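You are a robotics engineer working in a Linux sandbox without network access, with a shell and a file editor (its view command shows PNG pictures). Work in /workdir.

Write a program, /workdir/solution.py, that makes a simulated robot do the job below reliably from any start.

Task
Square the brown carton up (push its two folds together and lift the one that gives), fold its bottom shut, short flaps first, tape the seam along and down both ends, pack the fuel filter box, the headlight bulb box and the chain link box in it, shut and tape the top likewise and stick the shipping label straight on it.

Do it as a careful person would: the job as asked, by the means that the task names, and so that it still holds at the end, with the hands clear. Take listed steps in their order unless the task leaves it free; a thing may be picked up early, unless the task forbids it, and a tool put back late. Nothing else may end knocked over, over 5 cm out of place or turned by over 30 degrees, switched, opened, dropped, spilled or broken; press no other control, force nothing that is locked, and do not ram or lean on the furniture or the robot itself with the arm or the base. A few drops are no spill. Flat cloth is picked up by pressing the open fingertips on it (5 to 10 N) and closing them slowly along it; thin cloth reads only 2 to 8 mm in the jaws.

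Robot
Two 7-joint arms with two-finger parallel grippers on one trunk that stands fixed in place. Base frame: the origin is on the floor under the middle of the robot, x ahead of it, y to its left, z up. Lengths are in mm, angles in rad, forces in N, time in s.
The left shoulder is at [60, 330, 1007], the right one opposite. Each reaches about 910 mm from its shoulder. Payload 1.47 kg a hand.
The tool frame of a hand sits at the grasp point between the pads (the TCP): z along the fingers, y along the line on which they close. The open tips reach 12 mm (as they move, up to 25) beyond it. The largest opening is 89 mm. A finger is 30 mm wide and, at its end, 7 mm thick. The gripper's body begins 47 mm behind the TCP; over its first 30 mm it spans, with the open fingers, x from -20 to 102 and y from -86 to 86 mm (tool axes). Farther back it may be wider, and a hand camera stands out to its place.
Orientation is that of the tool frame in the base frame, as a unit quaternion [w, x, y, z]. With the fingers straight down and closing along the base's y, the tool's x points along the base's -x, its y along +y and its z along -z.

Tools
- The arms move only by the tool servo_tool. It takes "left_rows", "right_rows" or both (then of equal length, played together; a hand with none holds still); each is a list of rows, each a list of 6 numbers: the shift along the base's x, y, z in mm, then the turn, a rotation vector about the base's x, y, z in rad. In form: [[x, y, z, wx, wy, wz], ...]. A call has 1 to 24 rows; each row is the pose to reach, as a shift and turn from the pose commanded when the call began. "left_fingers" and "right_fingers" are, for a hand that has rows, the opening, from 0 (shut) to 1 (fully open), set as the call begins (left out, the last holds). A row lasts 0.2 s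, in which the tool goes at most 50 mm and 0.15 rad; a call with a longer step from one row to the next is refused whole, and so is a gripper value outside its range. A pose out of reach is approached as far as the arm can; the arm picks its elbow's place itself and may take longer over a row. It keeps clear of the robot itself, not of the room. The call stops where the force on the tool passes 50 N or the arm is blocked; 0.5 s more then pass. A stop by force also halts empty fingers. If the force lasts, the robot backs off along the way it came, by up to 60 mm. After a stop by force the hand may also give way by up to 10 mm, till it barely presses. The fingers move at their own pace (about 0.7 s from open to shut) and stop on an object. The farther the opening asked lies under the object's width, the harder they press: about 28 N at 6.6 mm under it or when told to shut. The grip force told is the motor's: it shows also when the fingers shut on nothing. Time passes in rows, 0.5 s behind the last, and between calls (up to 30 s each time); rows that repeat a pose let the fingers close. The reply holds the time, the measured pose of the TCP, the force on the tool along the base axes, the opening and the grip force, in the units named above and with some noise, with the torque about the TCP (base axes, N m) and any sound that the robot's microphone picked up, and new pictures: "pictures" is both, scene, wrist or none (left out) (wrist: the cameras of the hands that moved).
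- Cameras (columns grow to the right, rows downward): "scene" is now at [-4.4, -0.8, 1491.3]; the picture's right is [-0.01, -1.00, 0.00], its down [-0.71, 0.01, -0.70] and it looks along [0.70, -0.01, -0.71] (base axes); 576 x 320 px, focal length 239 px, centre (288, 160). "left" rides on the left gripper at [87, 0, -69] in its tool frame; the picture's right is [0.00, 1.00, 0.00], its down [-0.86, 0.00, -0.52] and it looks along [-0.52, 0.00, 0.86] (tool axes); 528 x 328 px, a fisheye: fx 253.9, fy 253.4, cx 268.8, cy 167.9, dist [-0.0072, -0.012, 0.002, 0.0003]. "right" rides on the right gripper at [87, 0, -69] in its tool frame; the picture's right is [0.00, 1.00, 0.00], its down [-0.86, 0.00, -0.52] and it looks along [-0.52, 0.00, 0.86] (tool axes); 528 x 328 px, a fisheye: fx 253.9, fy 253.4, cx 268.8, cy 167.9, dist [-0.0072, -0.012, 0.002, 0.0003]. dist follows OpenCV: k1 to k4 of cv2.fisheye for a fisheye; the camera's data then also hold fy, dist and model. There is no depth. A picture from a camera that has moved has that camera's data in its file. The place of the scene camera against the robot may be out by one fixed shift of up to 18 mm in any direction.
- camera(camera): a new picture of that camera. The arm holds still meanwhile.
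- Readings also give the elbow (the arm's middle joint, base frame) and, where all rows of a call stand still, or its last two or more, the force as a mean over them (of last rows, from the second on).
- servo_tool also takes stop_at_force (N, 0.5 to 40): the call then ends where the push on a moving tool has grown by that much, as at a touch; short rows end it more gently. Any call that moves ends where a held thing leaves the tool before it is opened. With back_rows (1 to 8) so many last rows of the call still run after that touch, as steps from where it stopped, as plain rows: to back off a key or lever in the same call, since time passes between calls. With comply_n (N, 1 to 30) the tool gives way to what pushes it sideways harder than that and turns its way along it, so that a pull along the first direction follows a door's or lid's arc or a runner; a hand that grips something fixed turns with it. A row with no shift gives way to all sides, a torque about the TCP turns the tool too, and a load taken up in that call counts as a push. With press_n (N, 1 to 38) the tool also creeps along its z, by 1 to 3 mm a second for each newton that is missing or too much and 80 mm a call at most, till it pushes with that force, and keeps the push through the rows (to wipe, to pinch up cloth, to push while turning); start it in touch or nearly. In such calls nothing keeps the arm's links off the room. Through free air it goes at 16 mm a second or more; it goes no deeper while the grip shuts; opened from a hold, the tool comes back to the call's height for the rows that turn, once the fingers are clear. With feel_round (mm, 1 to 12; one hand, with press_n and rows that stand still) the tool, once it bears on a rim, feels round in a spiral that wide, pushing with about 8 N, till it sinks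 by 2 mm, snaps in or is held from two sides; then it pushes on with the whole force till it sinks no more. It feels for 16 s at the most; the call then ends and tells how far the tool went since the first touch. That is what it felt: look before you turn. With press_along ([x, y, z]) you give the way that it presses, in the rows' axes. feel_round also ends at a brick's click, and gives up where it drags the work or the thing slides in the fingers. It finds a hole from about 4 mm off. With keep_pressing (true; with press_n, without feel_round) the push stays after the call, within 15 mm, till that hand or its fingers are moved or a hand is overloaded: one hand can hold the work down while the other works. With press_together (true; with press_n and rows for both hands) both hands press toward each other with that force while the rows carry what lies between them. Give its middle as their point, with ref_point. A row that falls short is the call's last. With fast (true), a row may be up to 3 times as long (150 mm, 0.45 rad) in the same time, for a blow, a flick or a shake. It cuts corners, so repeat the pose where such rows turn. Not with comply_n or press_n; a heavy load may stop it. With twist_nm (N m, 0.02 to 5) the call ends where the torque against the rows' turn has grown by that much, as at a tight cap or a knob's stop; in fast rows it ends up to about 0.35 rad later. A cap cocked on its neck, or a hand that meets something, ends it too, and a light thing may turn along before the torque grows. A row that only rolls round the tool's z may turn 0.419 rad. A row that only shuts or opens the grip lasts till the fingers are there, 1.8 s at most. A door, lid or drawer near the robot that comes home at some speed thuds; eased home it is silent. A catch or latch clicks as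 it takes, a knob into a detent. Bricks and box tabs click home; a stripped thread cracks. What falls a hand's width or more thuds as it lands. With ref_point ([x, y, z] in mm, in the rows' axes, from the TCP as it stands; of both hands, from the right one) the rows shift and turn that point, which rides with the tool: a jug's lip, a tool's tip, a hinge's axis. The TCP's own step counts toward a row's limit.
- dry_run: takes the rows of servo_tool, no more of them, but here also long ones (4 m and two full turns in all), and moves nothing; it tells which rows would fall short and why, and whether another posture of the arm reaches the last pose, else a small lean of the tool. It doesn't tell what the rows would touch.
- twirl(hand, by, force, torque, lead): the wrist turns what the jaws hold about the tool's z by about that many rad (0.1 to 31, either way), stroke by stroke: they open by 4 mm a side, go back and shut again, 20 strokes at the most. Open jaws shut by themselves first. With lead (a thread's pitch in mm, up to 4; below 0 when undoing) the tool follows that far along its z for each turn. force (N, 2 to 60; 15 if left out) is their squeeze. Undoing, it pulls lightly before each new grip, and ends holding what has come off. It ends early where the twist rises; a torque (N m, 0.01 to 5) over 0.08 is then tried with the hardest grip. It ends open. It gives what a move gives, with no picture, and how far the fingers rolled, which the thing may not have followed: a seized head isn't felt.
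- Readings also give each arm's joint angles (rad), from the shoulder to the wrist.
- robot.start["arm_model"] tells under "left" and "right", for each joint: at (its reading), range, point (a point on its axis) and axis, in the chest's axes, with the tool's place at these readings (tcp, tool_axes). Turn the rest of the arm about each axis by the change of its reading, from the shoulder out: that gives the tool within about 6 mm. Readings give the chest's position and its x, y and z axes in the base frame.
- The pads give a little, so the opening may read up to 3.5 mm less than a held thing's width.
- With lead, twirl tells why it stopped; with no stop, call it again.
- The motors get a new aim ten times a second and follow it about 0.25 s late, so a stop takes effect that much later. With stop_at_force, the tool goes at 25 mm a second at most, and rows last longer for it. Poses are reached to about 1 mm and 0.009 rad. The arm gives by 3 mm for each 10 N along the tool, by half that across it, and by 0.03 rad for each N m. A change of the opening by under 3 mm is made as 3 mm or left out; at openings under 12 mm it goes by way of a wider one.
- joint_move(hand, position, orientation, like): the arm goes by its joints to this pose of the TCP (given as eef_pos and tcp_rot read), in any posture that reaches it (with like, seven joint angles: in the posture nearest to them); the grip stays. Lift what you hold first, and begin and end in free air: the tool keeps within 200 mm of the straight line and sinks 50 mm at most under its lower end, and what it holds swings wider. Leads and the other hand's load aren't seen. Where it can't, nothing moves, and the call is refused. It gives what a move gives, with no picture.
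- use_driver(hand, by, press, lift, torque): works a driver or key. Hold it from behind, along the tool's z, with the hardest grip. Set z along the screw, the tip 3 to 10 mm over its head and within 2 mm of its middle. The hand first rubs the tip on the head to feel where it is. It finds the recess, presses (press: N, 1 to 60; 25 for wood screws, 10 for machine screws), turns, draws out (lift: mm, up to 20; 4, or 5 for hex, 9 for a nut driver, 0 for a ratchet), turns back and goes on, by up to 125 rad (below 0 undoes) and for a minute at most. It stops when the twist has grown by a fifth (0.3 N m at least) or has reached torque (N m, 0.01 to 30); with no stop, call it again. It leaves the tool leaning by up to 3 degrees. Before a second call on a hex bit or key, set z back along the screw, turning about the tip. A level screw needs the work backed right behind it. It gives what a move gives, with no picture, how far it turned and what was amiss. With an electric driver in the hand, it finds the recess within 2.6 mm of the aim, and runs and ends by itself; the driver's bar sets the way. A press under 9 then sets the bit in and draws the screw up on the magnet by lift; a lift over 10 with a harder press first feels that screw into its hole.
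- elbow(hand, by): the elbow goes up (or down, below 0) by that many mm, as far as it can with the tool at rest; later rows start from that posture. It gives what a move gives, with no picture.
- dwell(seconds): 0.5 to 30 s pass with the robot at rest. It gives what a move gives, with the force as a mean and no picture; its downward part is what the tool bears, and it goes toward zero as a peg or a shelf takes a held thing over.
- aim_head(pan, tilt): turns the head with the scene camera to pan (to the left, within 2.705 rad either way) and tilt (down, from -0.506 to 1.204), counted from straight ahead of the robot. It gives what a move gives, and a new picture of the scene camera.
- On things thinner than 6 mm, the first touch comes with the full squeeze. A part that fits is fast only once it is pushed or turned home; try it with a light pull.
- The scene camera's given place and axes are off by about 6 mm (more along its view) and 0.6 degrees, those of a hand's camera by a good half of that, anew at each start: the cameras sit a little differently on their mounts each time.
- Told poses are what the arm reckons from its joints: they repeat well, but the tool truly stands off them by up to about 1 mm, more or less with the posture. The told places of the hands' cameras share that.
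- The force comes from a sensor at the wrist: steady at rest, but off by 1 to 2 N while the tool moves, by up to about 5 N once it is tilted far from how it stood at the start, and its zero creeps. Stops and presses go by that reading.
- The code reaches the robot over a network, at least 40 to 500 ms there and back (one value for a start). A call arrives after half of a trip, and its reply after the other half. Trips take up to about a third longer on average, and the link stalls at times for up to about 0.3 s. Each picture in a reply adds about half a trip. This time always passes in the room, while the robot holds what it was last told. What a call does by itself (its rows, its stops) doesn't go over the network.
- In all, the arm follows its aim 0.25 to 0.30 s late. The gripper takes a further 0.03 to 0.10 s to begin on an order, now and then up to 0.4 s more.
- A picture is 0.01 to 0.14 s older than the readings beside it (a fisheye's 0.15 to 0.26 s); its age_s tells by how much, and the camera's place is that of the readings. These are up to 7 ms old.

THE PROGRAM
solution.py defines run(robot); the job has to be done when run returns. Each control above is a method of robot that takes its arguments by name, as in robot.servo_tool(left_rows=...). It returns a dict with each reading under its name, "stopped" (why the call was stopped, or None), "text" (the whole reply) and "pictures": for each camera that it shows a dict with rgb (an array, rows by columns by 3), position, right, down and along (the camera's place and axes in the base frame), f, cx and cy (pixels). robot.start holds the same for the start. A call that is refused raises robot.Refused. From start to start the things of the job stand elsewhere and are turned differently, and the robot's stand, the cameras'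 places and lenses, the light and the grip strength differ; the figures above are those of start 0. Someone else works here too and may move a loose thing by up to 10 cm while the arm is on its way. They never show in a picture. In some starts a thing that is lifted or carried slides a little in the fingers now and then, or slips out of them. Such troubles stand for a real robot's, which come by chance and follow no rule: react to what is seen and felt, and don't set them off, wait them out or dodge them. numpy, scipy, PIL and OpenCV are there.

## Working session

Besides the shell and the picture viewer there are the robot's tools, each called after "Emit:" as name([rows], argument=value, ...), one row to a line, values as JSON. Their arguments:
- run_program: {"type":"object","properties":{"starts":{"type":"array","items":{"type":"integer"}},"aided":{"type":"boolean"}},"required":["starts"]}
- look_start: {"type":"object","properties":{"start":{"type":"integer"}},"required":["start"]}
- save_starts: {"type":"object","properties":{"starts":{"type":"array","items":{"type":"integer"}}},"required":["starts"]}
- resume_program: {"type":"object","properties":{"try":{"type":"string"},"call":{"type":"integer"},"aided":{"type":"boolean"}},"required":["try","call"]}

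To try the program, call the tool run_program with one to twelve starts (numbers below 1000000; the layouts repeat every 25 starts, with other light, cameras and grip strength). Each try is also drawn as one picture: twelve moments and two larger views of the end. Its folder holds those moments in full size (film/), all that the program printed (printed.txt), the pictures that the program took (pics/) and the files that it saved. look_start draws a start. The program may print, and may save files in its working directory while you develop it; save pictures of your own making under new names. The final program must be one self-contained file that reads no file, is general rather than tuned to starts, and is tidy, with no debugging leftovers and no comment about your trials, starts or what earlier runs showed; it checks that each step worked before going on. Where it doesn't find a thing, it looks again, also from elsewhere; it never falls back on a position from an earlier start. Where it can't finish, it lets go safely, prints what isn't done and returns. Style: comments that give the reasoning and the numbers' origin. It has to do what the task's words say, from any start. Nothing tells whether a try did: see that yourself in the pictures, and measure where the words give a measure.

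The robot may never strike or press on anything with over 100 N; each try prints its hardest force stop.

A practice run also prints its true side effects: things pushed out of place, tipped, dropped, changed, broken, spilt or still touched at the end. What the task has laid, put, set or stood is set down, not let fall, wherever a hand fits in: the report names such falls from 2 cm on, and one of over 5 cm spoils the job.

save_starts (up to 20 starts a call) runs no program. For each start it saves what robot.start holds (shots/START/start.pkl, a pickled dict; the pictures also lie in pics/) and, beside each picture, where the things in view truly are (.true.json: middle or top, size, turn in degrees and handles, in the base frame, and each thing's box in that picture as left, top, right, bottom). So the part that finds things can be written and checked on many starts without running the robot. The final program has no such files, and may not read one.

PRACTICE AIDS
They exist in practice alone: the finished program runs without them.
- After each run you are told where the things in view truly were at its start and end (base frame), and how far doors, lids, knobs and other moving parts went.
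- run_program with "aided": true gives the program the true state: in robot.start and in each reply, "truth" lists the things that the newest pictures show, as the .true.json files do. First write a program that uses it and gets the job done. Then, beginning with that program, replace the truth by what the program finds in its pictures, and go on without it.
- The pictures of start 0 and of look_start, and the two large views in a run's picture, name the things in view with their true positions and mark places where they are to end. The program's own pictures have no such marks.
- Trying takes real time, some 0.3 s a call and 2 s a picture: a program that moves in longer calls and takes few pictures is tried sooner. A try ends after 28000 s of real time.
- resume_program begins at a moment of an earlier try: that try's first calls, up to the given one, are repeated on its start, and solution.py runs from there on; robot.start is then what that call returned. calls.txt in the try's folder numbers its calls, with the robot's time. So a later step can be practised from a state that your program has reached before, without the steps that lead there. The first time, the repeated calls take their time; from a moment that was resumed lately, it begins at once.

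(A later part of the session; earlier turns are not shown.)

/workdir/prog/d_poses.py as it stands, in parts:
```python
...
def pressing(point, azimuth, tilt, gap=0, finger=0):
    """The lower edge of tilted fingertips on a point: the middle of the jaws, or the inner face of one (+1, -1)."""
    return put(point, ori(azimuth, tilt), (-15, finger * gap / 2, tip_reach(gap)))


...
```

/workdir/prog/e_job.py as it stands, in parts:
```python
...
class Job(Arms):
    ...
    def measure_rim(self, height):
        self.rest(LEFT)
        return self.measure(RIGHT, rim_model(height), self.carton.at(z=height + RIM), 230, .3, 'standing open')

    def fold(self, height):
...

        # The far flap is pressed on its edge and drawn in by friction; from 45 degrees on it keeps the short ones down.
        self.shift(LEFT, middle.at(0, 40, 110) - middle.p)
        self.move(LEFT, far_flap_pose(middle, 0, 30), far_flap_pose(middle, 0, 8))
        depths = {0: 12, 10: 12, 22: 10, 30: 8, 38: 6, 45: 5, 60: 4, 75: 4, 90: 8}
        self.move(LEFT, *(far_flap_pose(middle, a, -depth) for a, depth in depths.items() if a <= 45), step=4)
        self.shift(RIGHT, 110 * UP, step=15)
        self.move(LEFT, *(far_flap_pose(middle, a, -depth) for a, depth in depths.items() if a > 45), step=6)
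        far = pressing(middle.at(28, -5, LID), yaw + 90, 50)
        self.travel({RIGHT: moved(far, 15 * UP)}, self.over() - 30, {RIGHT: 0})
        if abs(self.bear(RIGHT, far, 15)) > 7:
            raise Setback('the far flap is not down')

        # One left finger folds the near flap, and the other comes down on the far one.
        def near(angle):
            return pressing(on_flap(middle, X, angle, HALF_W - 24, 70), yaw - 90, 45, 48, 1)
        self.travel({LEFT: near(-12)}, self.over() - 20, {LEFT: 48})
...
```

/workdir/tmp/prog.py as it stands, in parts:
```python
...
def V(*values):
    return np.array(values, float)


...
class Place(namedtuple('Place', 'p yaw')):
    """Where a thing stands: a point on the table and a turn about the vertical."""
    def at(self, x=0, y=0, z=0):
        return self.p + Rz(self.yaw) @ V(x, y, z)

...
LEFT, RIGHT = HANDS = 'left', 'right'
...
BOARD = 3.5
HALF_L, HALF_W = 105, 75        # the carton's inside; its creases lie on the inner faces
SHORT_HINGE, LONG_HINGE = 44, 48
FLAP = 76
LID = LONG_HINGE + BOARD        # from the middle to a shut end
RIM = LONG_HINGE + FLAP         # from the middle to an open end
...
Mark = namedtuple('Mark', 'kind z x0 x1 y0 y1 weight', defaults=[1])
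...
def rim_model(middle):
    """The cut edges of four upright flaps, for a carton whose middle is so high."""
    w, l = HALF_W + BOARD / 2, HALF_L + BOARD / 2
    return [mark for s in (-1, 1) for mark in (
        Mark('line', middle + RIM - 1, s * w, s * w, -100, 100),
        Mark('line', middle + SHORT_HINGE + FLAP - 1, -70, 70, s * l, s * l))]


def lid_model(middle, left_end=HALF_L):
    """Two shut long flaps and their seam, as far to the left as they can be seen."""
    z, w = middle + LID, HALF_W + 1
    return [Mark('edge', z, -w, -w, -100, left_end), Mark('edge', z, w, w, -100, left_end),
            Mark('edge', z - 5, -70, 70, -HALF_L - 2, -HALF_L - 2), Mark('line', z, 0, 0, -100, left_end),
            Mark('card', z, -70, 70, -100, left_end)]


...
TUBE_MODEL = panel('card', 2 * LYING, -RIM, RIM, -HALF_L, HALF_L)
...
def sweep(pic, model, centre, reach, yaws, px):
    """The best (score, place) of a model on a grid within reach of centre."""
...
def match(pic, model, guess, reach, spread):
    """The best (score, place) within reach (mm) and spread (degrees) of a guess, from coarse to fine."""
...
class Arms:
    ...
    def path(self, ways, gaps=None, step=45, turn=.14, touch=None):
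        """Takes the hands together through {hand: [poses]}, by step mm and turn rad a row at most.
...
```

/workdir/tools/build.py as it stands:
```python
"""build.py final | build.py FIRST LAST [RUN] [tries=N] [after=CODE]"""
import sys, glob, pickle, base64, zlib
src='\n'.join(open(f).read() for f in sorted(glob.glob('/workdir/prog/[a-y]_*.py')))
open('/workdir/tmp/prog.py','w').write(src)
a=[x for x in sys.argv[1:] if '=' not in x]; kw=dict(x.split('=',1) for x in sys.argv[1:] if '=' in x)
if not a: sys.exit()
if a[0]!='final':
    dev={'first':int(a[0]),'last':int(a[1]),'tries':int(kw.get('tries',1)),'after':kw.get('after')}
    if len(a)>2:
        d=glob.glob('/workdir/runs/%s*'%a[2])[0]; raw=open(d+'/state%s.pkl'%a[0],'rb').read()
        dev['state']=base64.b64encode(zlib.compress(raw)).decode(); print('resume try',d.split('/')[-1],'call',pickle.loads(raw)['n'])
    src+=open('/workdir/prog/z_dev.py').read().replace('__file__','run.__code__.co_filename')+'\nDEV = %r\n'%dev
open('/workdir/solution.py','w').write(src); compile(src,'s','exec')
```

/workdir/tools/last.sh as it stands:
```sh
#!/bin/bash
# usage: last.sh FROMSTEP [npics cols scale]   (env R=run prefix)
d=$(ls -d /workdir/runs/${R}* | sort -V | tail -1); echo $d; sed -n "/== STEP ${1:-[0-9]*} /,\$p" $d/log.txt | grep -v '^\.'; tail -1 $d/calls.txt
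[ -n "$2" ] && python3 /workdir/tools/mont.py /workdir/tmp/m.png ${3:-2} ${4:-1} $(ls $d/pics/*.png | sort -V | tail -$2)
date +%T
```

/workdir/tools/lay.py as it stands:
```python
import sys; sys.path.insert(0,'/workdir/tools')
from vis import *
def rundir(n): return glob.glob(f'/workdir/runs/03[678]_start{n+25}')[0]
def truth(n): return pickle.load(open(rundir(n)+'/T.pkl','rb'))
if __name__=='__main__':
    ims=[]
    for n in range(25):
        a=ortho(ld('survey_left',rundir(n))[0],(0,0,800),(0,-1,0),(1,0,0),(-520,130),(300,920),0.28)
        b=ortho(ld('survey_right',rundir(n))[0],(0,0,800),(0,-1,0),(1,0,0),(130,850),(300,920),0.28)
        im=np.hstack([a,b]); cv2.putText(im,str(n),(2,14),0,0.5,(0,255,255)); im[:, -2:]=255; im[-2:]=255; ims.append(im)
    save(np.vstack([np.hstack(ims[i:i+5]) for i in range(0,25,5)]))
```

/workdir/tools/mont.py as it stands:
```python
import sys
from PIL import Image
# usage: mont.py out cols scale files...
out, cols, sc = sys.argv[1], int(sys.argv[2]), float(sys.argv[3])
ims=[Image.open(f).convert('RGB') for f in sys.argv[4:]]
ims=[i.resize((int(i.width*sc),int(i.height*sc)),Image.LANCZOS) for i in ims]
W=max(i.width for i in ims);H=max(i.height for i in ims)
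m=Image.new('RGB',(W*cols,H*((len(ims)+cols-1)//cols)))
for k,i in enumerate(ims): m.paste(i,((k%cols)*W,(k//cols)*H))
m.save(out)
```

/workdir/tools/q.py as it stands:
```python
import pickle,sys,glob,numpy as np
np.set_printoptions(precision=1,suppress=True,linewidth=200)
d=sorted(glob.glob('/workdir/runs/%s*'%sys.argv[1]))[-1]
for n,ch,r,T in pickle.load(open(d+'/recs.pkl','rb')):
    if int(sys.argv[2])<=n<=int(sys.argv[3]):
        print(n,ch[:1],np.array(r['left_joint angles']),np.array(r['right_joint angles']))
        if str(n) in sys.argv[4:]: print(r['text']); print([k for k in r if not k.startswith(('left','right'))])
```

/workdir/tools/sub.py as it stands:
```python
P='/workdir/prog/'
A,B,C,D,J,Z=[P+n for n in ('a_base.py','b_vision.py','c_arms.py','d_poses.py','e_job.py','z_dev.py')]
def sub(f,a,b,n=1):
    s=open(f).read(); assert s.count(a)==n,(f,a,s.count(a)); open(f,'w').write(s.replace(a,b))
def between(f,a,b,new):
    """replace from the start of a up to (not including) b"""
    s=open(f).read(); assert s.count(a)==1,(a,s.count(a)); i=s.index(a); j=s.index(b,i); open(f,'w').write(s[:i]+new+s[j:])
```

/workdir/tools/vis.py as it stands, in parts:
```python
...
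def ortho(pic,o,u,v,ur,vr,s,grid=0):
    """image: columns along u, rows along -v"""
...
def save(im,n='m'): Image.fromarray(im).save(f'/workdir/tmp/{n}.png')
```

```bash
cd /workdir && ls runs/041_start2/ && tools/last.sh 2 && cat tools/t4.py && python3 - <<'E'
import pickle,sys,glob
sys.path[:0]=['tools','tmp']
from vis import *
f=sorted(glob.glob('runs/041_start2/p0*.pkl'))
print(f)
for x in f:
    pic,T,r,m=pickle.load(open(x,'rb')); print(x,pic['rgb'].shape,list(T))
pic,T,r,m=pickle.load(open(f[0],'rb'))
save(cv2.resize(pic['rgb'],None,fx=2,fy=2,interpolation=cv2.INTER_CUBIC))
print(T)
E
```

```text
calls.txt
film
film.png
log.txt
p069.pkl
p070.pkl
pics
printed.txt
recs.pkl
solution.py
state2.pkl
state3.pkl
/workdir/runs/041_start2
== STEP 2 stand it bottom up call 56 116s
 58 quarter_turn:973   L[510,-139,889|F -0.3,-0.2,0.1|g0] R[508,-446,887|F -1.6,-0.8,1.5|g0]   
 59 quarter_turn:975   L[513,-165,889|F -0.5,8.2,1.8|g0] R[508,-422,887|F -1.9,-8.4,0.9|g0] lw83 C 522,-286,802 y-92 t0  
 60 quarter_turn:976   L[491,-50,1010|F 0.0,7.9,-0.9|g0] R[500,-308,1013|F -0.4,-9.2,0.7|g0] lw90 C 448,-181,945 y-90 t45  
 61 quarter_turn:976   L[492,-50,946|F 0.1,8.9,1.1|g0] R[508,-308,946|F -0.2,-9.4,0.9|g0] lw91 C 427,-180,922 y-90 t81  
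 62 quarter_turn:980   L[493,-50,936|F 1.5,8.7,2.7|g0] R[509,-308,936|F 1.1,-9.0,3.2|g0] ftf12 lw91 C 427,-180,922 y-91 t88  
 63 quarter_turn:981   L[489,-25,934|F -0.1,-0.2,0.2|g0] R[508,-332,934|F -0.2,-0.1,0.1|g0] lw90 C 424,-180,924 y-90 t90  
== STEP 3 fold the bottom shut call 63 137s
 # match carton 0.11 475.3,-178.0 -2.0 moved -24.7,2.0
 # match carton 0.16 621.3,-106.4 -3.2 moved 121.3,73.6
!! SETBACK fold the bottom shut the carton is not seen standing open
 70 dev:0     
70 149.3 s camera
02:49:15
import sys,time; sys.path[:0]=['/workdir/tools','/workdir/tmp']
from lay import ld,rundir,truth
from prog import *
np.set_printoptions(precision=0,suppress=True)
def tplaces(n):
    T=truth(n); P={}
    f=lambda c: V(c[0],c[1],800)
    for b in BOXES: P[b]=Place(f(T[b]['centre']),T[b]['yaw'])
    P[LABEL]=Place(f(T['shipping label']['centre']),wrap(T['shipping label']['yaw']+90))
    P[GUN]=Place(f(T['red tape gun']['centre']),T['red tape gun']['yaw']).shifted(-94,-17)
    P[FLAT]=Place(f(T['brown carton']['centre']),wrap(T['brown carton']['yaw']+90)).shifted(0,-75)
    return P
if __name__=='__main__':
  E={}
  for n in range(25):
    P=tplaces(n); o=[]; t=time.time()
    for h,names in ((LEFT,[*BOXES,LABEL]),(RIGHT,[FLAT,GUN])):
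        pic=ld('survey_'+h,rundir(n))[0]; pic['position']=V(*pic['position'])
        if h==LEFT: E[n]=table_edges(pic,STATIONS[h][0]); o.append(str(V(*E[n])))
        for name in names:
            p=spot(pic,name,STATIONS[h][0],330)
            o.append(name[:4]+(' %.0f/%.0f'%(norm(p.p-P[name].p),wrap(p.yaw-P[name].yaw,360 if h==RIGHT else 180)) if p else ' NONE'))
    print(n,' '.join(o),'%.0fs'%(time.time()-t))
  import pickle; pickle.dump(E,open('/workdir/tmp/edges.pkl','wb'))
['runs/041_start2/p069.pkl', 'runs/041_start2/p070.pkl']
runs/041_start2/p069.pkl (328, 528, 3) ['brown carton', 'fuel filter box', 'inside', 'headlight bulb box', 'chain link box', 'shipping label', 'front bottom flap', 'left bottom flap', 'right bottom flap', 'back bottom flap', 'left wall', 'right wall', 'back wall', 'front top flap', 'left top flap', 'right top flap']
runs/041_start2/p070.pkl (320, 576, 3) ['brown carton', 'fuel filter box', 'inside', 'headlight bulb box', 'chain link box', 'shipping label', 'front bottom flap', 'left bottom flap', 'right bottom flap', 'back bottom flap', 'left wall', 'right wall', 'back wall', 'front top flap', 'left top flap', 'right top flap']
{'brown carton': {'name': 'brown carton', 'centre': [424.0, -180.0, 924.0], 'size': [210.0, 96.0, 4.0], 'yaw': -90.0, 'tilt': 90, 'foot_top_z': [876.0, 972.0]}, 'fuel filter box': {'name': 'fuel filter box', 'centre': [477.0, 179.0, 822.0], 'size': [100.0, 50.0, 45.0], 'yaw': -147.0, 'tilt': 0, 'foot_top_z': [800.0, 845.0]}, 'inside': {'name': 'brown carton inside', 'top': [501.0, -180.0, 966.0], 'size': [198.0, 138.0], 'yaw': -90.0}, 'headlight bulb box': {'name': 'headlight bulb box', 'centre': [433.0, 63.0, 820.0], 'size': [85.0, 45.0, 40.0], 'yaw': -59.0, 'tilt': 0, 'foot_top_z': [800.0, 840.0]}, 'chain link box':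 {'name': 'chain link box', 'centre': [627.0, 164.0, 814.0], 'size': [65.0, 40.0, 28.0], 'yaw': -51.0, 'tilt': 0, 'foot_top_z': [800.0, 828.0]}, 'shipping label': {'name': 'shipping label', 'centre': [622.0, 40.0, 875.0], 'size': [76.0, 114.0, 0.0], 'yaw': -90.0, 'tilt': 0, 'foot_top_z': [874.0, 876.0]}, 'front bottom flap': {'name': 'brown carton front bottom flap', 'centre': [424.0, -180.0, 1010.0], 'handles': [[424.0, -146.0, 1040.0]], 'moves': 'turns', 'axis': [0.0, 1.0, 0.0], 'pivot': [424.0, -180.0, 972.0], 'now': 0.0, 'shut_open': [90.0, 0.0]}, 'left bottom flap': {'name': 'brown carton left bottom flap', 'centre': [500.0, -73.0, 1006.0], 'handles': [[524.0, -73.0, 1036.0]], 'moves': 'turns', 'axis': [1.0, 0.0, 0.0], 'pivot': [500.0, -73.0, 968.0], 'now': 0.0, 'shut_open': [90.0, 0.0]}, 'right bottom flap': {'name': 'brown carton right bottom flap', 'centre': [501.0, -287.0, 1006.0], 'handles': [[477.0, -287.0, 1036.0]], 'moves': 'turns', 'axis': [-1.0, 0.0, 0.0], 'pivot': [501.0, -287.0, 968.0], 'now': 0.0, 'shut_open': [90.0, 0.0]}, 'back bottom flap': {'name': 'brown carton back bottom flap', 'centre': [577.0, -180.0, 1010.0], 'handles': [[578.0, -214.0, 1040.0]], 'moves': 'turns', 'axis': [0.0, -1.0, 0.0], 'pivot': [577.0, -180.0, 972.0], 'now': 0.0, 'shut_open': [90.0, 0.0]}, 'left wall': {'name': 'brown carton left wall', 'centre': [500.0, -73.0, 924.0], 'moves': 'turns', 'axis': [0.0, 0.0, 1.0], 'pivot': [575.0, -75.0, 924.0], 'now': 89.6, 'shut_open': [90.0, 0.0]}, 'right wall': {'name': 'brown carton right wall', 'centre': [501.0, -287.0, 924.0], 'moves': 'turns', 'axis': [0.0, 0.0, 1.0], 'pivot': [426.0, -285.0, 924.0], 'now': 89.6, 'shut_open': [90.0, 0.0]}, 'back wall': {'name': 'brown carton back wall', 'centre': [577.0, -180.0, 924.0], 'moves': 'turns',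 'axis': [0.0, 0.0, 1.0], 'pivot': [576.0, -285.0, 924.0], 'now': 90.4, 'shut_open': [90.0, 0.0]}, 'front top flap': {'name': 'brown carton front top flap', 'centre': [424.0, -180.0, 838.0], 'handles': [[424.0, -180.0, 808.0]], 'moves': 'turns', 'axis': [0.0, -1.0, 0.0], 'pivot': [424.0, -180.0, 876.0], 'now': 0.1, 'shut_open': [90.0, 0.0]}, 'left top flap': {'name': 'brown carton left top flap', 'centre': [500.0, -73.0, 842.0], 'handles': [[500.0, -73.0, 812.0]], 'moves': 'turns', 'axis': [-1.0, 0.0, 0.0], 'pivot': [500.0, -73.0, 880.0], 'now': 0.0, 'shut_open': [90.0, 0.0]}, 'right top flap': {'name': 'brown carton right top flap', 'centre': [501.0, -287.0, 842.0], 'handles': [[501.0, -287.0, 812.0]], 'moves': 'turns', 'axis': [1.0, 0.0, 0.0], 'pivot': [501.0, -287.0, 880.0], 'now': -0.0, 'shut_open': [90.0, 0.0]}}
```

View /workdir/tmp/m.png

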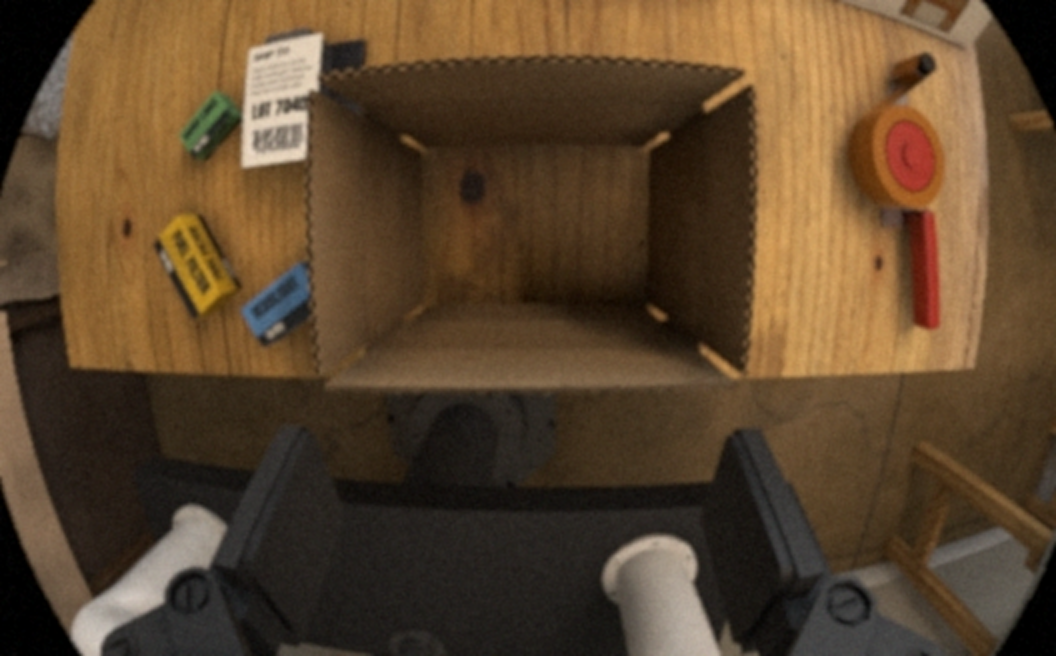

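```bash
cd /workdir && cat > tools/vt.py <<'E'
import sys,pickle,glob; sys.path[:0]=['/workdir/tools','/workdir/tmp']
from vis import ortho,save
from prog import *
np.set_printoptions(precision=1,suppress=True,linewidth=200)
def lp(run,n,hand=RIGHT):
    d=sorted(glob.glob('/workdir/runs/%s*'%run))[-1]
    pic,T,r,m=pickle.load(open(d+'/p%03d.pkl'%n,'rb'))
    if 'dist' in pic:
        w,x,y,z=r[hand+'_tcp_rot']; R=Rotation.from_quat([x,y,z,w]).as_matrix()
        pic=dict(pic,position=V(*pic['position'])+R@m.get(hand,np.zeros(3)))
    return pic,T,r
def marks(pic,model,place,px=.75):
    return [ '%s %.2f'%(m.kind,sweep(pic,[m],place.p,0,[place.yaw],px)[0]) for m in model]
E
python3 - <<'E'
import sys; sys.path[:0]=['/workdir/tools']
from sub import *
between(B,'def rim_model','def lid_model','''def rim_model(middle):
    """The cut edges of four upright flaps and their insides, for a carton whose middle is so high."""
    w, l = HALF_W + BOARD / 2, HALF_L + BOARD / 2
    long, short = middle + RIM - 1, middle + SHORT_HINGE + FLAP - 1
    return [mark for s in (-1, 1) for mark in (
        Mark('edge', long, s * w, s * w, -100, 100), Mark('card', long, s * 66 - 5, s * 66 + 5, -80, 80, .4),
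        Mark('edge', short, -70, 70, s * l, s * l), Mark('card', short, -50, 50, s * 96 - 5, s * 96 + 5, .4))]


''')
E
python3 tools/build.py; python3 - <<'E'
import sys; sys.path[:0]=['/workdir/tools']
from vt import *
pic,T,r=lp('041',69)
for g in (V(500,-180,800),V(480,-160,800)):
    s,p=match(pic,rim_model(RIM),Place(g,0),25,8); print(s,p,marks(pic,rim_model(RIM),p))
s,p=match(pic,rim_model(RIM),Place(V(560,-100,800),20),125,40); print(s,p)
s,p=match(pic,rim_model(RIM),Place(V(540,-140,800),0),25,8); print(s,p)
s,p=match(pic,rim_model(LID),Place(V(500,-180,800),0),25,8); print(s,p)
s,p=match(pic,lid_model(RIM),Place(V(500,-180,800),0),25,8); print(s,p)
s,p=match(pic,TUBE_MODEL,Place(V(500,-180,800),0),125,40); print(s,p)
save(ortho(pic,(500.5,-180,1046),(0,-1,0),(1,0,0),(-130,130),(-100,100),3,25))
E
```

```text
0.7261371227589531 Place(p=array([ 500.7, -180.8,  800. ]), yaw=np.float64(0.4025464602792681)) ['edge 0.76', 'card 0.50', 'edge 0.84', 'card 0.18', 'edge 0.80', 'card 0.72', 'edge 0.74', 'card 0.93']
0.7261406382240253 Place(p=array([ 501., -181.,  800.]), yaw=np.float64(0.4025464602792681)) ['edge 0.75', 'card 0.52', 'edge 0.84', 'card 0.19', 'edge 0.80', 'card 0.73', 'edge 0.73', 'card 0.93']
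0.7263190229190268 Place(p=array([ 500.9, -181. ,  800. ]), yaw=np.float64(0.2752234463159198))
0.5168394198348659 Place(p=array([ 511.1, -126.8,  800. ]), yaw=np.float64(-8.85602212614387))
0.6280217226950187 Place(p=array([ 527.9, -147.1,  800. ]), yaw=np.float64(-0.8050929205585362))
0.4589048979087187 Place(p=array([ 472.9, -165. ,  800. ]), yaw=np.float64(0.8032118623329438))
0.49790001497484326 Place(p=array([ 487.2, -137.2,  800. ]), yaw=np.float64(0.0))
```

View /workdir/tmp/m.png

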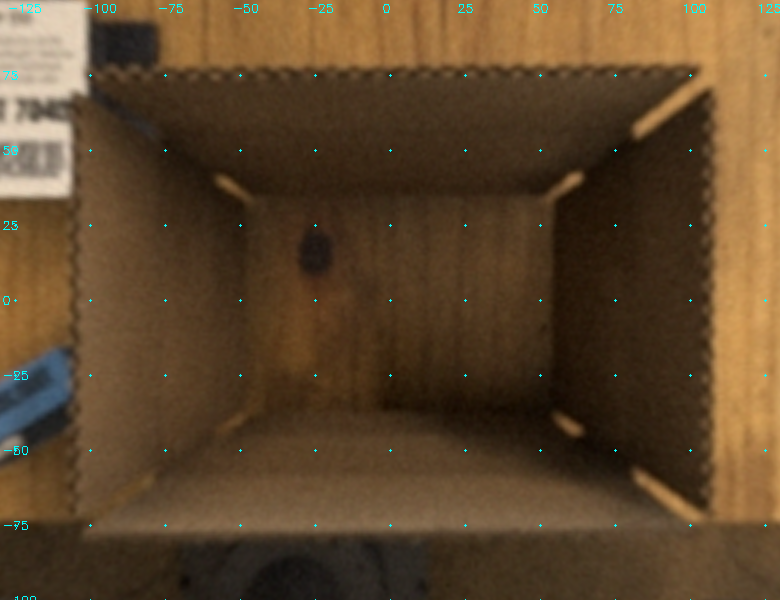

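```bash
cd /workdir && python3 - <<'E'
import sys; sys.path[:0]=['/workdir/tools']
from sub import *
between(B,'def rim_model','def lid_model','''def rim_model(middle):
    """The cut edges of four upright flaps, for a carton whose middle is so high."""
    w, l = HALF_W + BOARD / 2, HALF_L + BOARD / 2
    return [mark for s in (-1, 1) for mark in (
        Mark('edge', middle + RIM - 1, s * w, s * w, -100, 100),
        Mark('edge', middle + SHORT_HINGE + FLAP - 1, -70, 70, s * l, s * l))]


''')
sub(J,"230, .3, 'standing open'","230, .62, 'standing open'")
E
python3 tools/build.py 3 3 041
```

```text
resume try 041_start2 call 63
```

Emit:
resume_program(try="041_start2", call=63, aided=true)

```text
start 2: the program ran to its end; ended at 195 s after 23 calls; force stops 0; side effects: lot carton back bottom is still touched; lot carton front bottom is still touched; picture: runs/042_start2/film.png
truly, at the start (base frame, mm): brown carton middle [550.0, -185.0, 802.0], turned -90.0 degrees; fuel filter box middle [477.0, 179.0, 822.0], turned -147.0 degrees; brown carton inside top [508.0, -185.0, 878.0], turned -90.0 degrees; headlight bulb box middle [433.0, 63.0, 820.0], turned -59.0 degrees; chain link box middle [627.0, 164.0, 814.0], turned -51.0 degrees; shipping label middle [622.0, 40.0, 875.0], turned -90.0 degrees; brown carton left bottom flap middle [468.0, -155.0, 808.0], turned to 0.0 degrees (shut 90.0, open 0.0); brown carton front bottom flap middle [464.0, -185.0, 802.0], turned to 0.0 degrees (shut 90.0, open 0.0); brown carton back bottom flap middle [464.0, -335.0, 811.0], turned to 0.0 degrees (shut 90.0, open 0.0); brown carton left wall middle [550.0, -155.0, 808.0], turned to 2.0 degrees (shut 90.0, open 0.0); brown carton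 back wall middle [550.0, -335.0, 811.0], turned to 178.0 degrees (shut 90.0, open 0.0); brown carton left top flap middle [632.0, -155.0, 808.0], turned to 0.0 degrees (shut 90.0, open 0.0); label stand middle [640.0, 40.0, 837.0], turned -90.0 degrees; brown carton front top flap middle [636.0, -185.0, 802.0], turned to 0.0 degrees (shut 90.0, open 0.0); brown carton back top flap middle [636.0, -335.0, 811.0], turned to 0.0 degrees (shut 90.0, open 0.0)
truly, at the end (base frame, mm): brown carton middle [426.0, -175.0, 924.0], turned -95.0 degrees; fuel filter box middle [477.0, 179.0, 822.0], turned -147.0 degrees; brown carton inside top [503.0, -182.0, 966.0], turned -95.0 degrees; headlight bulb box middle [433.0, 63.0, 820.0], turned -59.0 degrees; chain link box middle [627.0, 164.0, 814.0], turned -51.0 degrees; shipping label middle [622.0, 40.0, 875.0], turned -90.0 degrees; brown carton left bottom flap middle [509.0, -114.0, 968.0], turned to 90.0 degrees (shut 90.0, open 0.0); brown carton left wall middle [513.0, -76.0, 924.0], turned to 89.9 degrees (shut 90.0, open 0.0); brown carton front bottom flap middle [464.0, -179.0, 972.0], turned to 90.3 degrees (shut 90.0, open 0.0); brown carton right bottom flap middle [496.0, -251.0, 968.0], turned to 90.0 degrees (shut 90.0, open 0.0); brown carton back bottom flap middle [541.0, -186.0, 972.0], turned to 90.3 degrees (shut 90.0, open 0.0); brown carton right wall middle [493.0, -289.0, 924.0], turned to 89.9 degrees (shut 90.0, open 0.0); brown carton back wall middle [579.0, -190.0, 924.0], turned to 90.1 degrees (shut 90.0, open 0.0); brown carton left top flap middle [513.0, -76.0, 841.0], turned to 0.0 degrees (shut 90.0, open 0.0); brown carton front top flap middle [423.0, -175.0, 838.0], turned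 to -4.3 degrees (shut 90.0, open 0.0); brown carton back top flap middle [575.0, -189.0, 838.0], turned to 5.4 degrees (shut 90.0, open 0.0)
truly, parts that move: brown carton left bottom flap turns from 90 (shut) to 0 (open) degrees: 0 at the start, 0 to 90 on the way, 90 at the end; brown carton front bottom flap turns from 90 (shut) to 0 (open) degrees: 0 at the start, 0 to 90.3 on the way, 90.3 at the end; brown carton back bottom flap turns from 90 (shut) to 0 (open) degrees: 0 at the start, 0 to 90.3 on the way, 90.3 at the end; brown carton left wall turns from 90 (shut) to 0 (open) degrees: 2 at the start, 2 to 91 on the way, 89.9 at the end; brown carton back wall turns from 90 (shut) to 0 (open) degrees: 178 at the start, 89.1 to 178 on the way, 90.1 at the end; brown carton left top flap turns from 90 (shut) to 0 (open) degrees: 0 at the start, 0 to 0 on the way, 0 at the end; brown carton front top flap turns from 90 (shut) to 0 (open) degrees: 0 at the start, -4.3 to 1.7 on the way, -4.3 at the end; brown carton back top flap turns from 90 (shut) to 0 (open) degrees: 0 at the start, -0.8 to 6.3 on the way, 5.4 at the end
```

```bash
cd /workdir && tools/last.sh 3
```

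```text
/workdir/runs/042_start2
== STEP 3 fold the bottom shut call 63 137s
 # match carton 0.79 500.8,-180.8 0.4 moved 0.8,-0.8
 71 fold:1022   L[500,-91,1002|F 0.1,-1.1,4.8|g0] R[501,-182,998|F 0.5,-2.6,4.0|g89] lbf79 lw88 rbf77 C 424,-177,924 y-91 t90  
 72 fold:1022   L[500,-89,997|F -0.1,-0.1,0.2|g0] R[502,-180,985|F 0.7,-2.3,5.9|g90] lbf88 lw88 rbf90 C 424,-177,924 y-91 t90  
 73 fold:1028   L[500,-49,1107|F 0.0,-0.3,-0.1|g0] r[F 1,-2,5] lbf89 lw88 rbf90 C 424,-176,924 y-91 t90  
 74 fold:1029   L[579,-105,1080|F -0.1,-0.3,0.2|g0] r[F 0,-1,5] lbf89 lw88 rbf91 C 424,-176,924 y-91 t90  
 75 fold:1031   L[526,-104,1051|F 1.5,2.5,5.1|g0] r[F -1,-1,5] bbf42 lbf90 lw88 rbf91 C 423,-176,924 y-91 t90  
 76 fold:1032   l[F 1,2,5] R[501,-181,1091|F 0.2,-0.1,0.4|g89] bbf42 ftf2 lbf84 lw88 rbf88 C 422,-177,924 y-91 t90  
 77 fold:1033   L[500,-106,996|F -0.4,0.6,6.1|g0] bbf90 lbf90 lw87 rbf90 C 423,-177,924 y-91 t90  
 79 bear:522   l[F 2,-1,5] R[529,-195,1001|F -3.3,-0.9,11.6|g0]   
 80 bear:527   l[F 2,-1,5] R[530,-195,1000|F -4.4,-0.7,15.2|g0] bbf90 lbf90 lw87 rbf90 C 425,-177,924 y-91 t90  
 82 fold:1044   L[498,-107,1031|F -9.9,2.8,34.4|g51] r[F 8,-1,12] bbf90 btf6 fbf50 lbf90 lw90 rbf90 C 428,-176,924 y-95 t90  
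 83 bear:522   L[502,-104,1001|F 0.1,-0.4,6.0|g48] r[F -2,-1,14] bbf90 btf5 fbf90 lbf90 lw90 rbf90 C 426,-175,924 y-95 t90  
 84 bear:527   L[502,-104,1000|F -2.1,2.3,11.8|g48] r[F -1,-1,14]   
 85 bear:527   L[502,-104,1000|F -2.1,1.5,14.5|g48] r[F -0,-1,14]   
 86 fold:1046   l[F -2,2,15] R[528,-255,1052|F -0.7,-0.4,0.7|g0] bbf90 btf5 fbf90 ftf-4 lbf90 lw90 rbf90 C 426,-175,924 y-95 t90  
== END before 4 call 86
86 195.1 s servo_tool
02:53:42
```

```bash
cd /workdir && python3 - <<'E'
import sys; sys.path[:0]=['/workdir/tools']
from sub import *
sub(J,"far = pressing(middle.at(28, -5, LID), yaw + 90, 50)","far = pressing(middle.at(42, -5, LID), yaw + 95, 50)        # with the knuckles out of the near flap's arc")
E
python3 tools/build.py; python3 tools/q.py 042 69 86; cd tools; time python3 t7.py 2 0 4 7
```

```text
69 ['picture:532'] [-0.  -0.6  0.1  2.2  0.3  1.1 -0.5] [ 0.2 -0.4  0.2  1.9 -0.1  1.3  0.4]
70 ['travel:507'] [ 0.5  0.1 -0.1  2.1  1.2  1.  -1.9] [ 0.2 -0.2  0.   2.1 -0.   1.1  0.2]
71 ['fold:1022'] [ 0.6  0.2 -0.   2.   1.3  0.8 -1.9] [ 0.2 -0.2  0.1  2.2 -0.1  1.   0.4]
72 ['fold:1022'] [ 0.6  0.2 -0.   2.   1.3  0.8 -1.9] [ 0.2 -0.1  0.1  2.2 -0.1  0.9  0.4]
73 ['fold:1028'] [ 0.5  0.  -0.1  1.9  1.1  1.  -1.7] [ 0.2 -0.1  0.1  2.2 -0.1  0.9  0.4]
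74 ['fold:1029'] [ 0.6  0.4 -0.1  1.4  0.7  1.1  0.3] [ 0.2 -0.1  0.1  2.2 -0.1  0.9  0.4]
75 ['fold:1031'] [ 0.7  0.3 -0.1  1.7  0.7  0.9  0.3] [ 0.2 -0.1  0.1  2.2 -0.1  0.9  0.4]
76 ['fold:1032'] [ 0.7  0.3 -0.1  1.7  0.7  0.9  0.3] [ 0.2 -0.2  0.1  1.9 -0.   1.2  0.3]
77 ['fold:1033'] [ 0.7  0.2 -0.   1.9  0.8  0.8  0.2] [ 0.2 -0.2  0.1  1.9 -0.   1.2  0.3]
78 ['travel:507'] [ 0.7  0.2 -0.   1.9  0.8  0.8  0.2] [ 0.4  0.  -0.5  2.   0.9  1.3 -2. ]
79 ['bear:522'] [ 0.7  0.2 -0.   1.9  0.8  0.8  0.2] [ 0.4  0.1 -0.5  2.1  1.   1.3 -2.1]
80 ['bear:527'] [ 0.7  0.2 -0.   1.9  0.8  0.8  0.2] [ 0.4  0.1 -0.5  2.1  1.   1.3 -2.1]
81 ['travel:507'] [ 0.7 -0.   0.   2.   0.9  0.7 -1.4] [ 0.4  0.1 -0.5  2.1  1.   1.3 -2.1]
82 ['fold:1044'] [ 0.7  0.2 -0.1  1.9  1.   0.8 -1.6] [ 0.4  0.1 -0.5  2.   1.   1.3 -2.1]
83 ['bear:522'] [ 0.7  0.2 -0.1  1.9  1.   0.8 -1.6] [ 0.4  0.1 -0.5  2.1  1.   1.3 -2.1]
84 ['bear:527'] [ 0.7  0.2 -0.1  1.9  1.   0.8 -1.6] [ 0.4  0.1 -0.5  2.1  1.   1.3 -2.1]
85 ['bear:527'] [ 0.7  0.2 -0.1  1.9  1.   0.8 -1.6] [ 0.4  0.1 -0.5  2.1  1.   1.3 -2.1]
86 ['fold:1046'] [ 0.7  0.2 -0.1  1.9  1.   0.8 -1.6] [ 0.3  0.1 -0.5  1.9  0.9  1.5 -2. ]
2 4:tape:1075 rJ7 0.16 ; 4:tape:1080 rJ7 0.18 ; 4:roll_to:1092 rJ7 0.28 ; 4:tape:1106 lJ5 0.05 ; 4:tape:1106 ERR -42 l[ 0.9  0.1 -0.   2.   3.   0.1 -3. ]; 4:hold_lid:1050 ERR -42 l[ 0.9  0.1 -0.   2.   3.   0.1 -3. ]; 4:hold_lid:1050 lJ5 0.05 ; 4:roll_to:1092 arms -62 ; 4:tape:1109 arms -66 ; 4:tape:1112 arms -35 ; 4:tape:1113 rJ7 0.16 ; 4:put_back:1067 rJ7 0.16 ; 4:tape:1115 ERR -42 l[ 0.9  0.1 -0.   2.   3.   0.1 -3. ]; 4:tape:1115 lJ5 0.05 ; 10:tape:1075 rJ7 0.05 ; 10:tape:1080 rJ7 0.05 ; 10:roll_to:1092 rJ7 0.061 ; 10:tape:1106 lJ5 0.05 ; 10:hold_lid:1050 lJ5 0.051 ; 10:roll_to:1092 arms -7.7 ; 10:tape:1109 arms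 -2 ; 10:tape:1113 rJ7 0.079 ; 10:put_back:1067 rJ7 0.079 ; 10:tape:1115 lJ5 0.066 ; 11:stick_label:1174 lJ6 0.29 ; 11:stick_label:1177 lJ6 0.29 ; 11:stick_label:1178 lJ6 0.23 ; 11:stick_label:1179 lJ6 0.13 
0 4:tape:1075 rJ7 0.05 ; 4:tape:1080 rJ7 0.05 ; 4:roll_to:1092 rJ7 0.06 ; 4:tape:1106 lJ5 0.05 ; 4:hold_lid:1050 lJ5 0.05 ; 4:roll_to:1092 arms -57 ; 4:tape:1109 arms -46 ; 4:tape:1112 arms -1.6 ; 4:tape:1113 rJ7 0.05 ; 4:put_back:1067 rJ7 0.05 ; 4:tape:1115 lJ5 0.058 ; 10:tape:1075 rJ7 0.05 ; 10:tape:1080 rJ7 0.05 ; 10:roll_to:1092 rJ7 0.061 ; 10:tape:1106 lJ5 0.05 ; 10:hold_lid:1050 lJ5 0.05 ; 10:roll_to:1092 arms -41 ; 10:tape:1109 arms -33 ; 10:tape:1112 arms 13 ; 10:tape:1113 rJ7 0.14 ; 10:put_back:1067 rJ7 0.14 ; 10:tape:1115 lJ5 0.061 ; 11:stick_label:1168 lJ5 0.05 ; 11:stick_label:1169 lJ5 0.05 ; 11:stick_label:1174 lJ5 0.05 ; 11:stick_label:1177 lJ5 0.053 ; 11:stick_label:1178 lJ5 0.051 ; 11:stick_label:1179 lJ5 0.071 
P:chai 4 2:quarter_turn:976 rJ7 0.28 ; 2:quarter_turn:976 rJ6 0.05 ; 2:quarter_turn:976 rJ5 0.05 ; 2:quarter_turn:976 ERR -1.2e+02 l[ 0.6  0.1 -0.   2.   0.9  0.8 -0.3] r[ 2.3 -1.1 -1.8  1.2  3.  -1.6 -2.5]; 2:quarter_turn:980 ERR -1e+02 l[ 0.6  0.2 -0.   2.1  1.   0.7 -0.5] r[ 2.4 -1.2 -2.   1.2  3.  -1.6 -2.6]; 2:quarter_turn:980 rJ5 0.05 ; 2:quarter_turn:981 ERR -1.1e+02 l[ 0.5  0.1 -0.   2.1  1.   0.8 -0.6] r[ 2.3 -1.2 -2.   1.2  3.  -1.6 -2.7]; 2:quarter_turn:981 rJ5 0.05 ; 3:measure:16 ERR -1.6e+02 r[ 2.1 -1.  -1.6  1.3  3.  -1.6 -2.3]; 3:measure:16 rJ5 0.05 ; 3:measure:16 rJ6 0.099 ; 3:measure:16 rJ1 0.076 ; 3:fold:1020 rJ1 0.076 ; 3:fold:1020 rJ6 0.13 ; 3:fold:1020 rJ5 0.2 ; 3:fold:1022 rJ5 0.2 ; 3:fold:1022 rJ1 0.05 ; 3:fold:1032 rJ1 0.051 ; 3:fold:1035 rJ1 0.051 ; 3:fold:1035 rJ7 0.05 ; 3:fold:1035 ERR -1.5e+02 r[ 2.5 -1.8 -0.7  2.1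  1.7 -1.6 -3. ]; 3:fold:1035 rJ6 0.05 ; 3:fold:1036 ERR -1.5e+02 r[ 2.5 -1.9 -0.7  2.1  1.7 -1.6 -3. ]; 3:fold:1036 rJ6 0.05 ; 3:fold:1046 ERR -1.7e+02 r[ 2.4 -1.8 -0.6  2.   1.8 -1.6 -3. ]; 3:fold:1046 rJ6 0.05 ; 4:measure:16 ERR -1.7e+02 r[ 2.4 -1.8 -0.6  2.   1.8 -1.6 -3. ]; 4:measure:16 rJ6 0.05 ; 4:measure:16 rJ7 0.05 ; 4:close_in:17 rJ6 0.05 ; 4:tape:1075 rJ7 0.05 ; 4:tape:1075 ERR -3.6e+02 r[ 1.8 -0.4 -1.2  2.8  1.4 -1.2 -3. ]; 4:tape:1080 rJ7 0.074 ; 4:roll_to:1092 rJ7 0.11 ; 4:tape:1106 lJ5 0.05 ; 4:tape:1106 ERR -42 l[ 0.9  0.1 -0.   2.   3.   0.1 -3. ]; 4:hold_lid:1050 ERR -42 l[ 0.9  0.1 -0.   2.   3.   0.1 -3. ]; 4:hold_lid:1050 lJ5 0.05 ; 4:roll_to:1092 arms -61 ; 4:tape:1109 arms -64 ; 4:tape:1112 arms -34 ; 4:tape:1113 rJ7 0.05 ; 4:put_back:1067 rJ7 0.05 ; 4:tape:1115 ERR -42 l[ 0.9  0.1 -0.   2.   3.   0.1 -3. ]; 4:tape:1115 lJ5 0.05 ; 10:tape:1075 rJ7 0.05 ; 10:tape:1080 rJ7 0.05 ; 10:roll_to:1092 rJ7 0.061 ; 10:tape:1106 lJ5 0.05 ; 10:hold_lid:1050 lJ5 0.051 ; 10:roll_to:1092 arms -7.7 ; 10:tape:1109 arms -2 ; 10:tape:1113 rJ7 0.079 ; 10:put_back:1067 rJ7 0.079 ; 10:tape:1115 lJ5 0.066 ; 11:stick_label:1168 lJ6 0.15 ; 11:stick_label:1169 lJ6 0.16 ; 11:stick_label:1174 lJ6 0.17 ; 11:stick_label:1177 lJ6 0.18 ; 11:stick_label:1178 lJ6 0.12 ; 11:stick_label:1179 lJ6 0.05 
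P:head P:chai 7 2:close_in:17 ERR -15 l[ 0.6  1.1  0.3  0.2 -0.2  1.8  0.9]; 2:close_in:17 lJ4 0.05 ; 2:pick_box:815 ERR -8.2 l[ 0.6  1.4  0.3 -0.  -0.3  1.8  0.8]; 2:pick_box:815 lJ4 0.05 ; 2:pick_box:816 ERR -20 l[ 0.6  1.5  0.3 -0.  -0.3  1.7  0.8]; 2:pick_box:816 lJ4 0.05 ; 2:take:823 ERR -20 l[ 0.6  1.5  0.4 -0.  -0.4  1.7  0.8]; 2:take:823 lJ4 0.05 ; 2:take:825 ERR -20 l[ 0.6  1.5  0.4 -0.  -0.4  1.7  0.8]; 2:take:825 lJ4 0.05 ; 2:take:828 ERR -18 l[ 0.6  1.5  0.4 -0.  -0.4  1.7  0.8]; 2:take:828 lJ4 0.05 ; 2:park:852 lJ4 0.05 ; 2:park:852 ERR -17 l[ 0.6  1.   0.3  0.4 -0.2  1.8  0.9]; 4:tape:1075 rJ7 0.05 ; 4:tape:1080 rJ7 0.05 ; 4:roll_to:1092 rJ7 0.06 ; 4:tape:1106 lJ5 0.05 ; 4:hold_lid:1050 lJ5 0.05 ; 4:roll_to:1092 arms -57 ; 4:tape:1109 arms -46 ; 4:tape:1112 arms -1.6 ; 4:tape:1113 rJ7 0.05 ; 4:put_back:1067 rJ7 0.05 ; 4:tape:1115 lJ5 0.058 ; 10:tape:1075 rJ7 0.05 ; 10:tape:1080 rJ7 0.05 ; 10:roll_to:1092 rJ7 0.061 ; 10:tape:1106 lJ5 0.05 ; 10:hold_lid:1050 lJ5 0.05 ; 10:roll_to:1092 arms -41 ; 10:tape:1109 arms -33 ; 10:tape:1112 arms 13 ; 10:tape:1113 rJ7 0.14 ; 10:put_back:1067 rJ7 0.14 ; 10:tape:1115 lJ5 0.061 ; 11:stick_label:1159 lJ5 0.23 ; 11:stick_label:1160 lJ5 0.23 ; 11:stick_label:1161 lJ5 0.23 ; 11:stick_label:1162 lJ5 0.23 ; 11:stick_label:1163 lJ5 0.29 
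real	0m10.165s
user	0m10.191s
sys	0m0.056s
```

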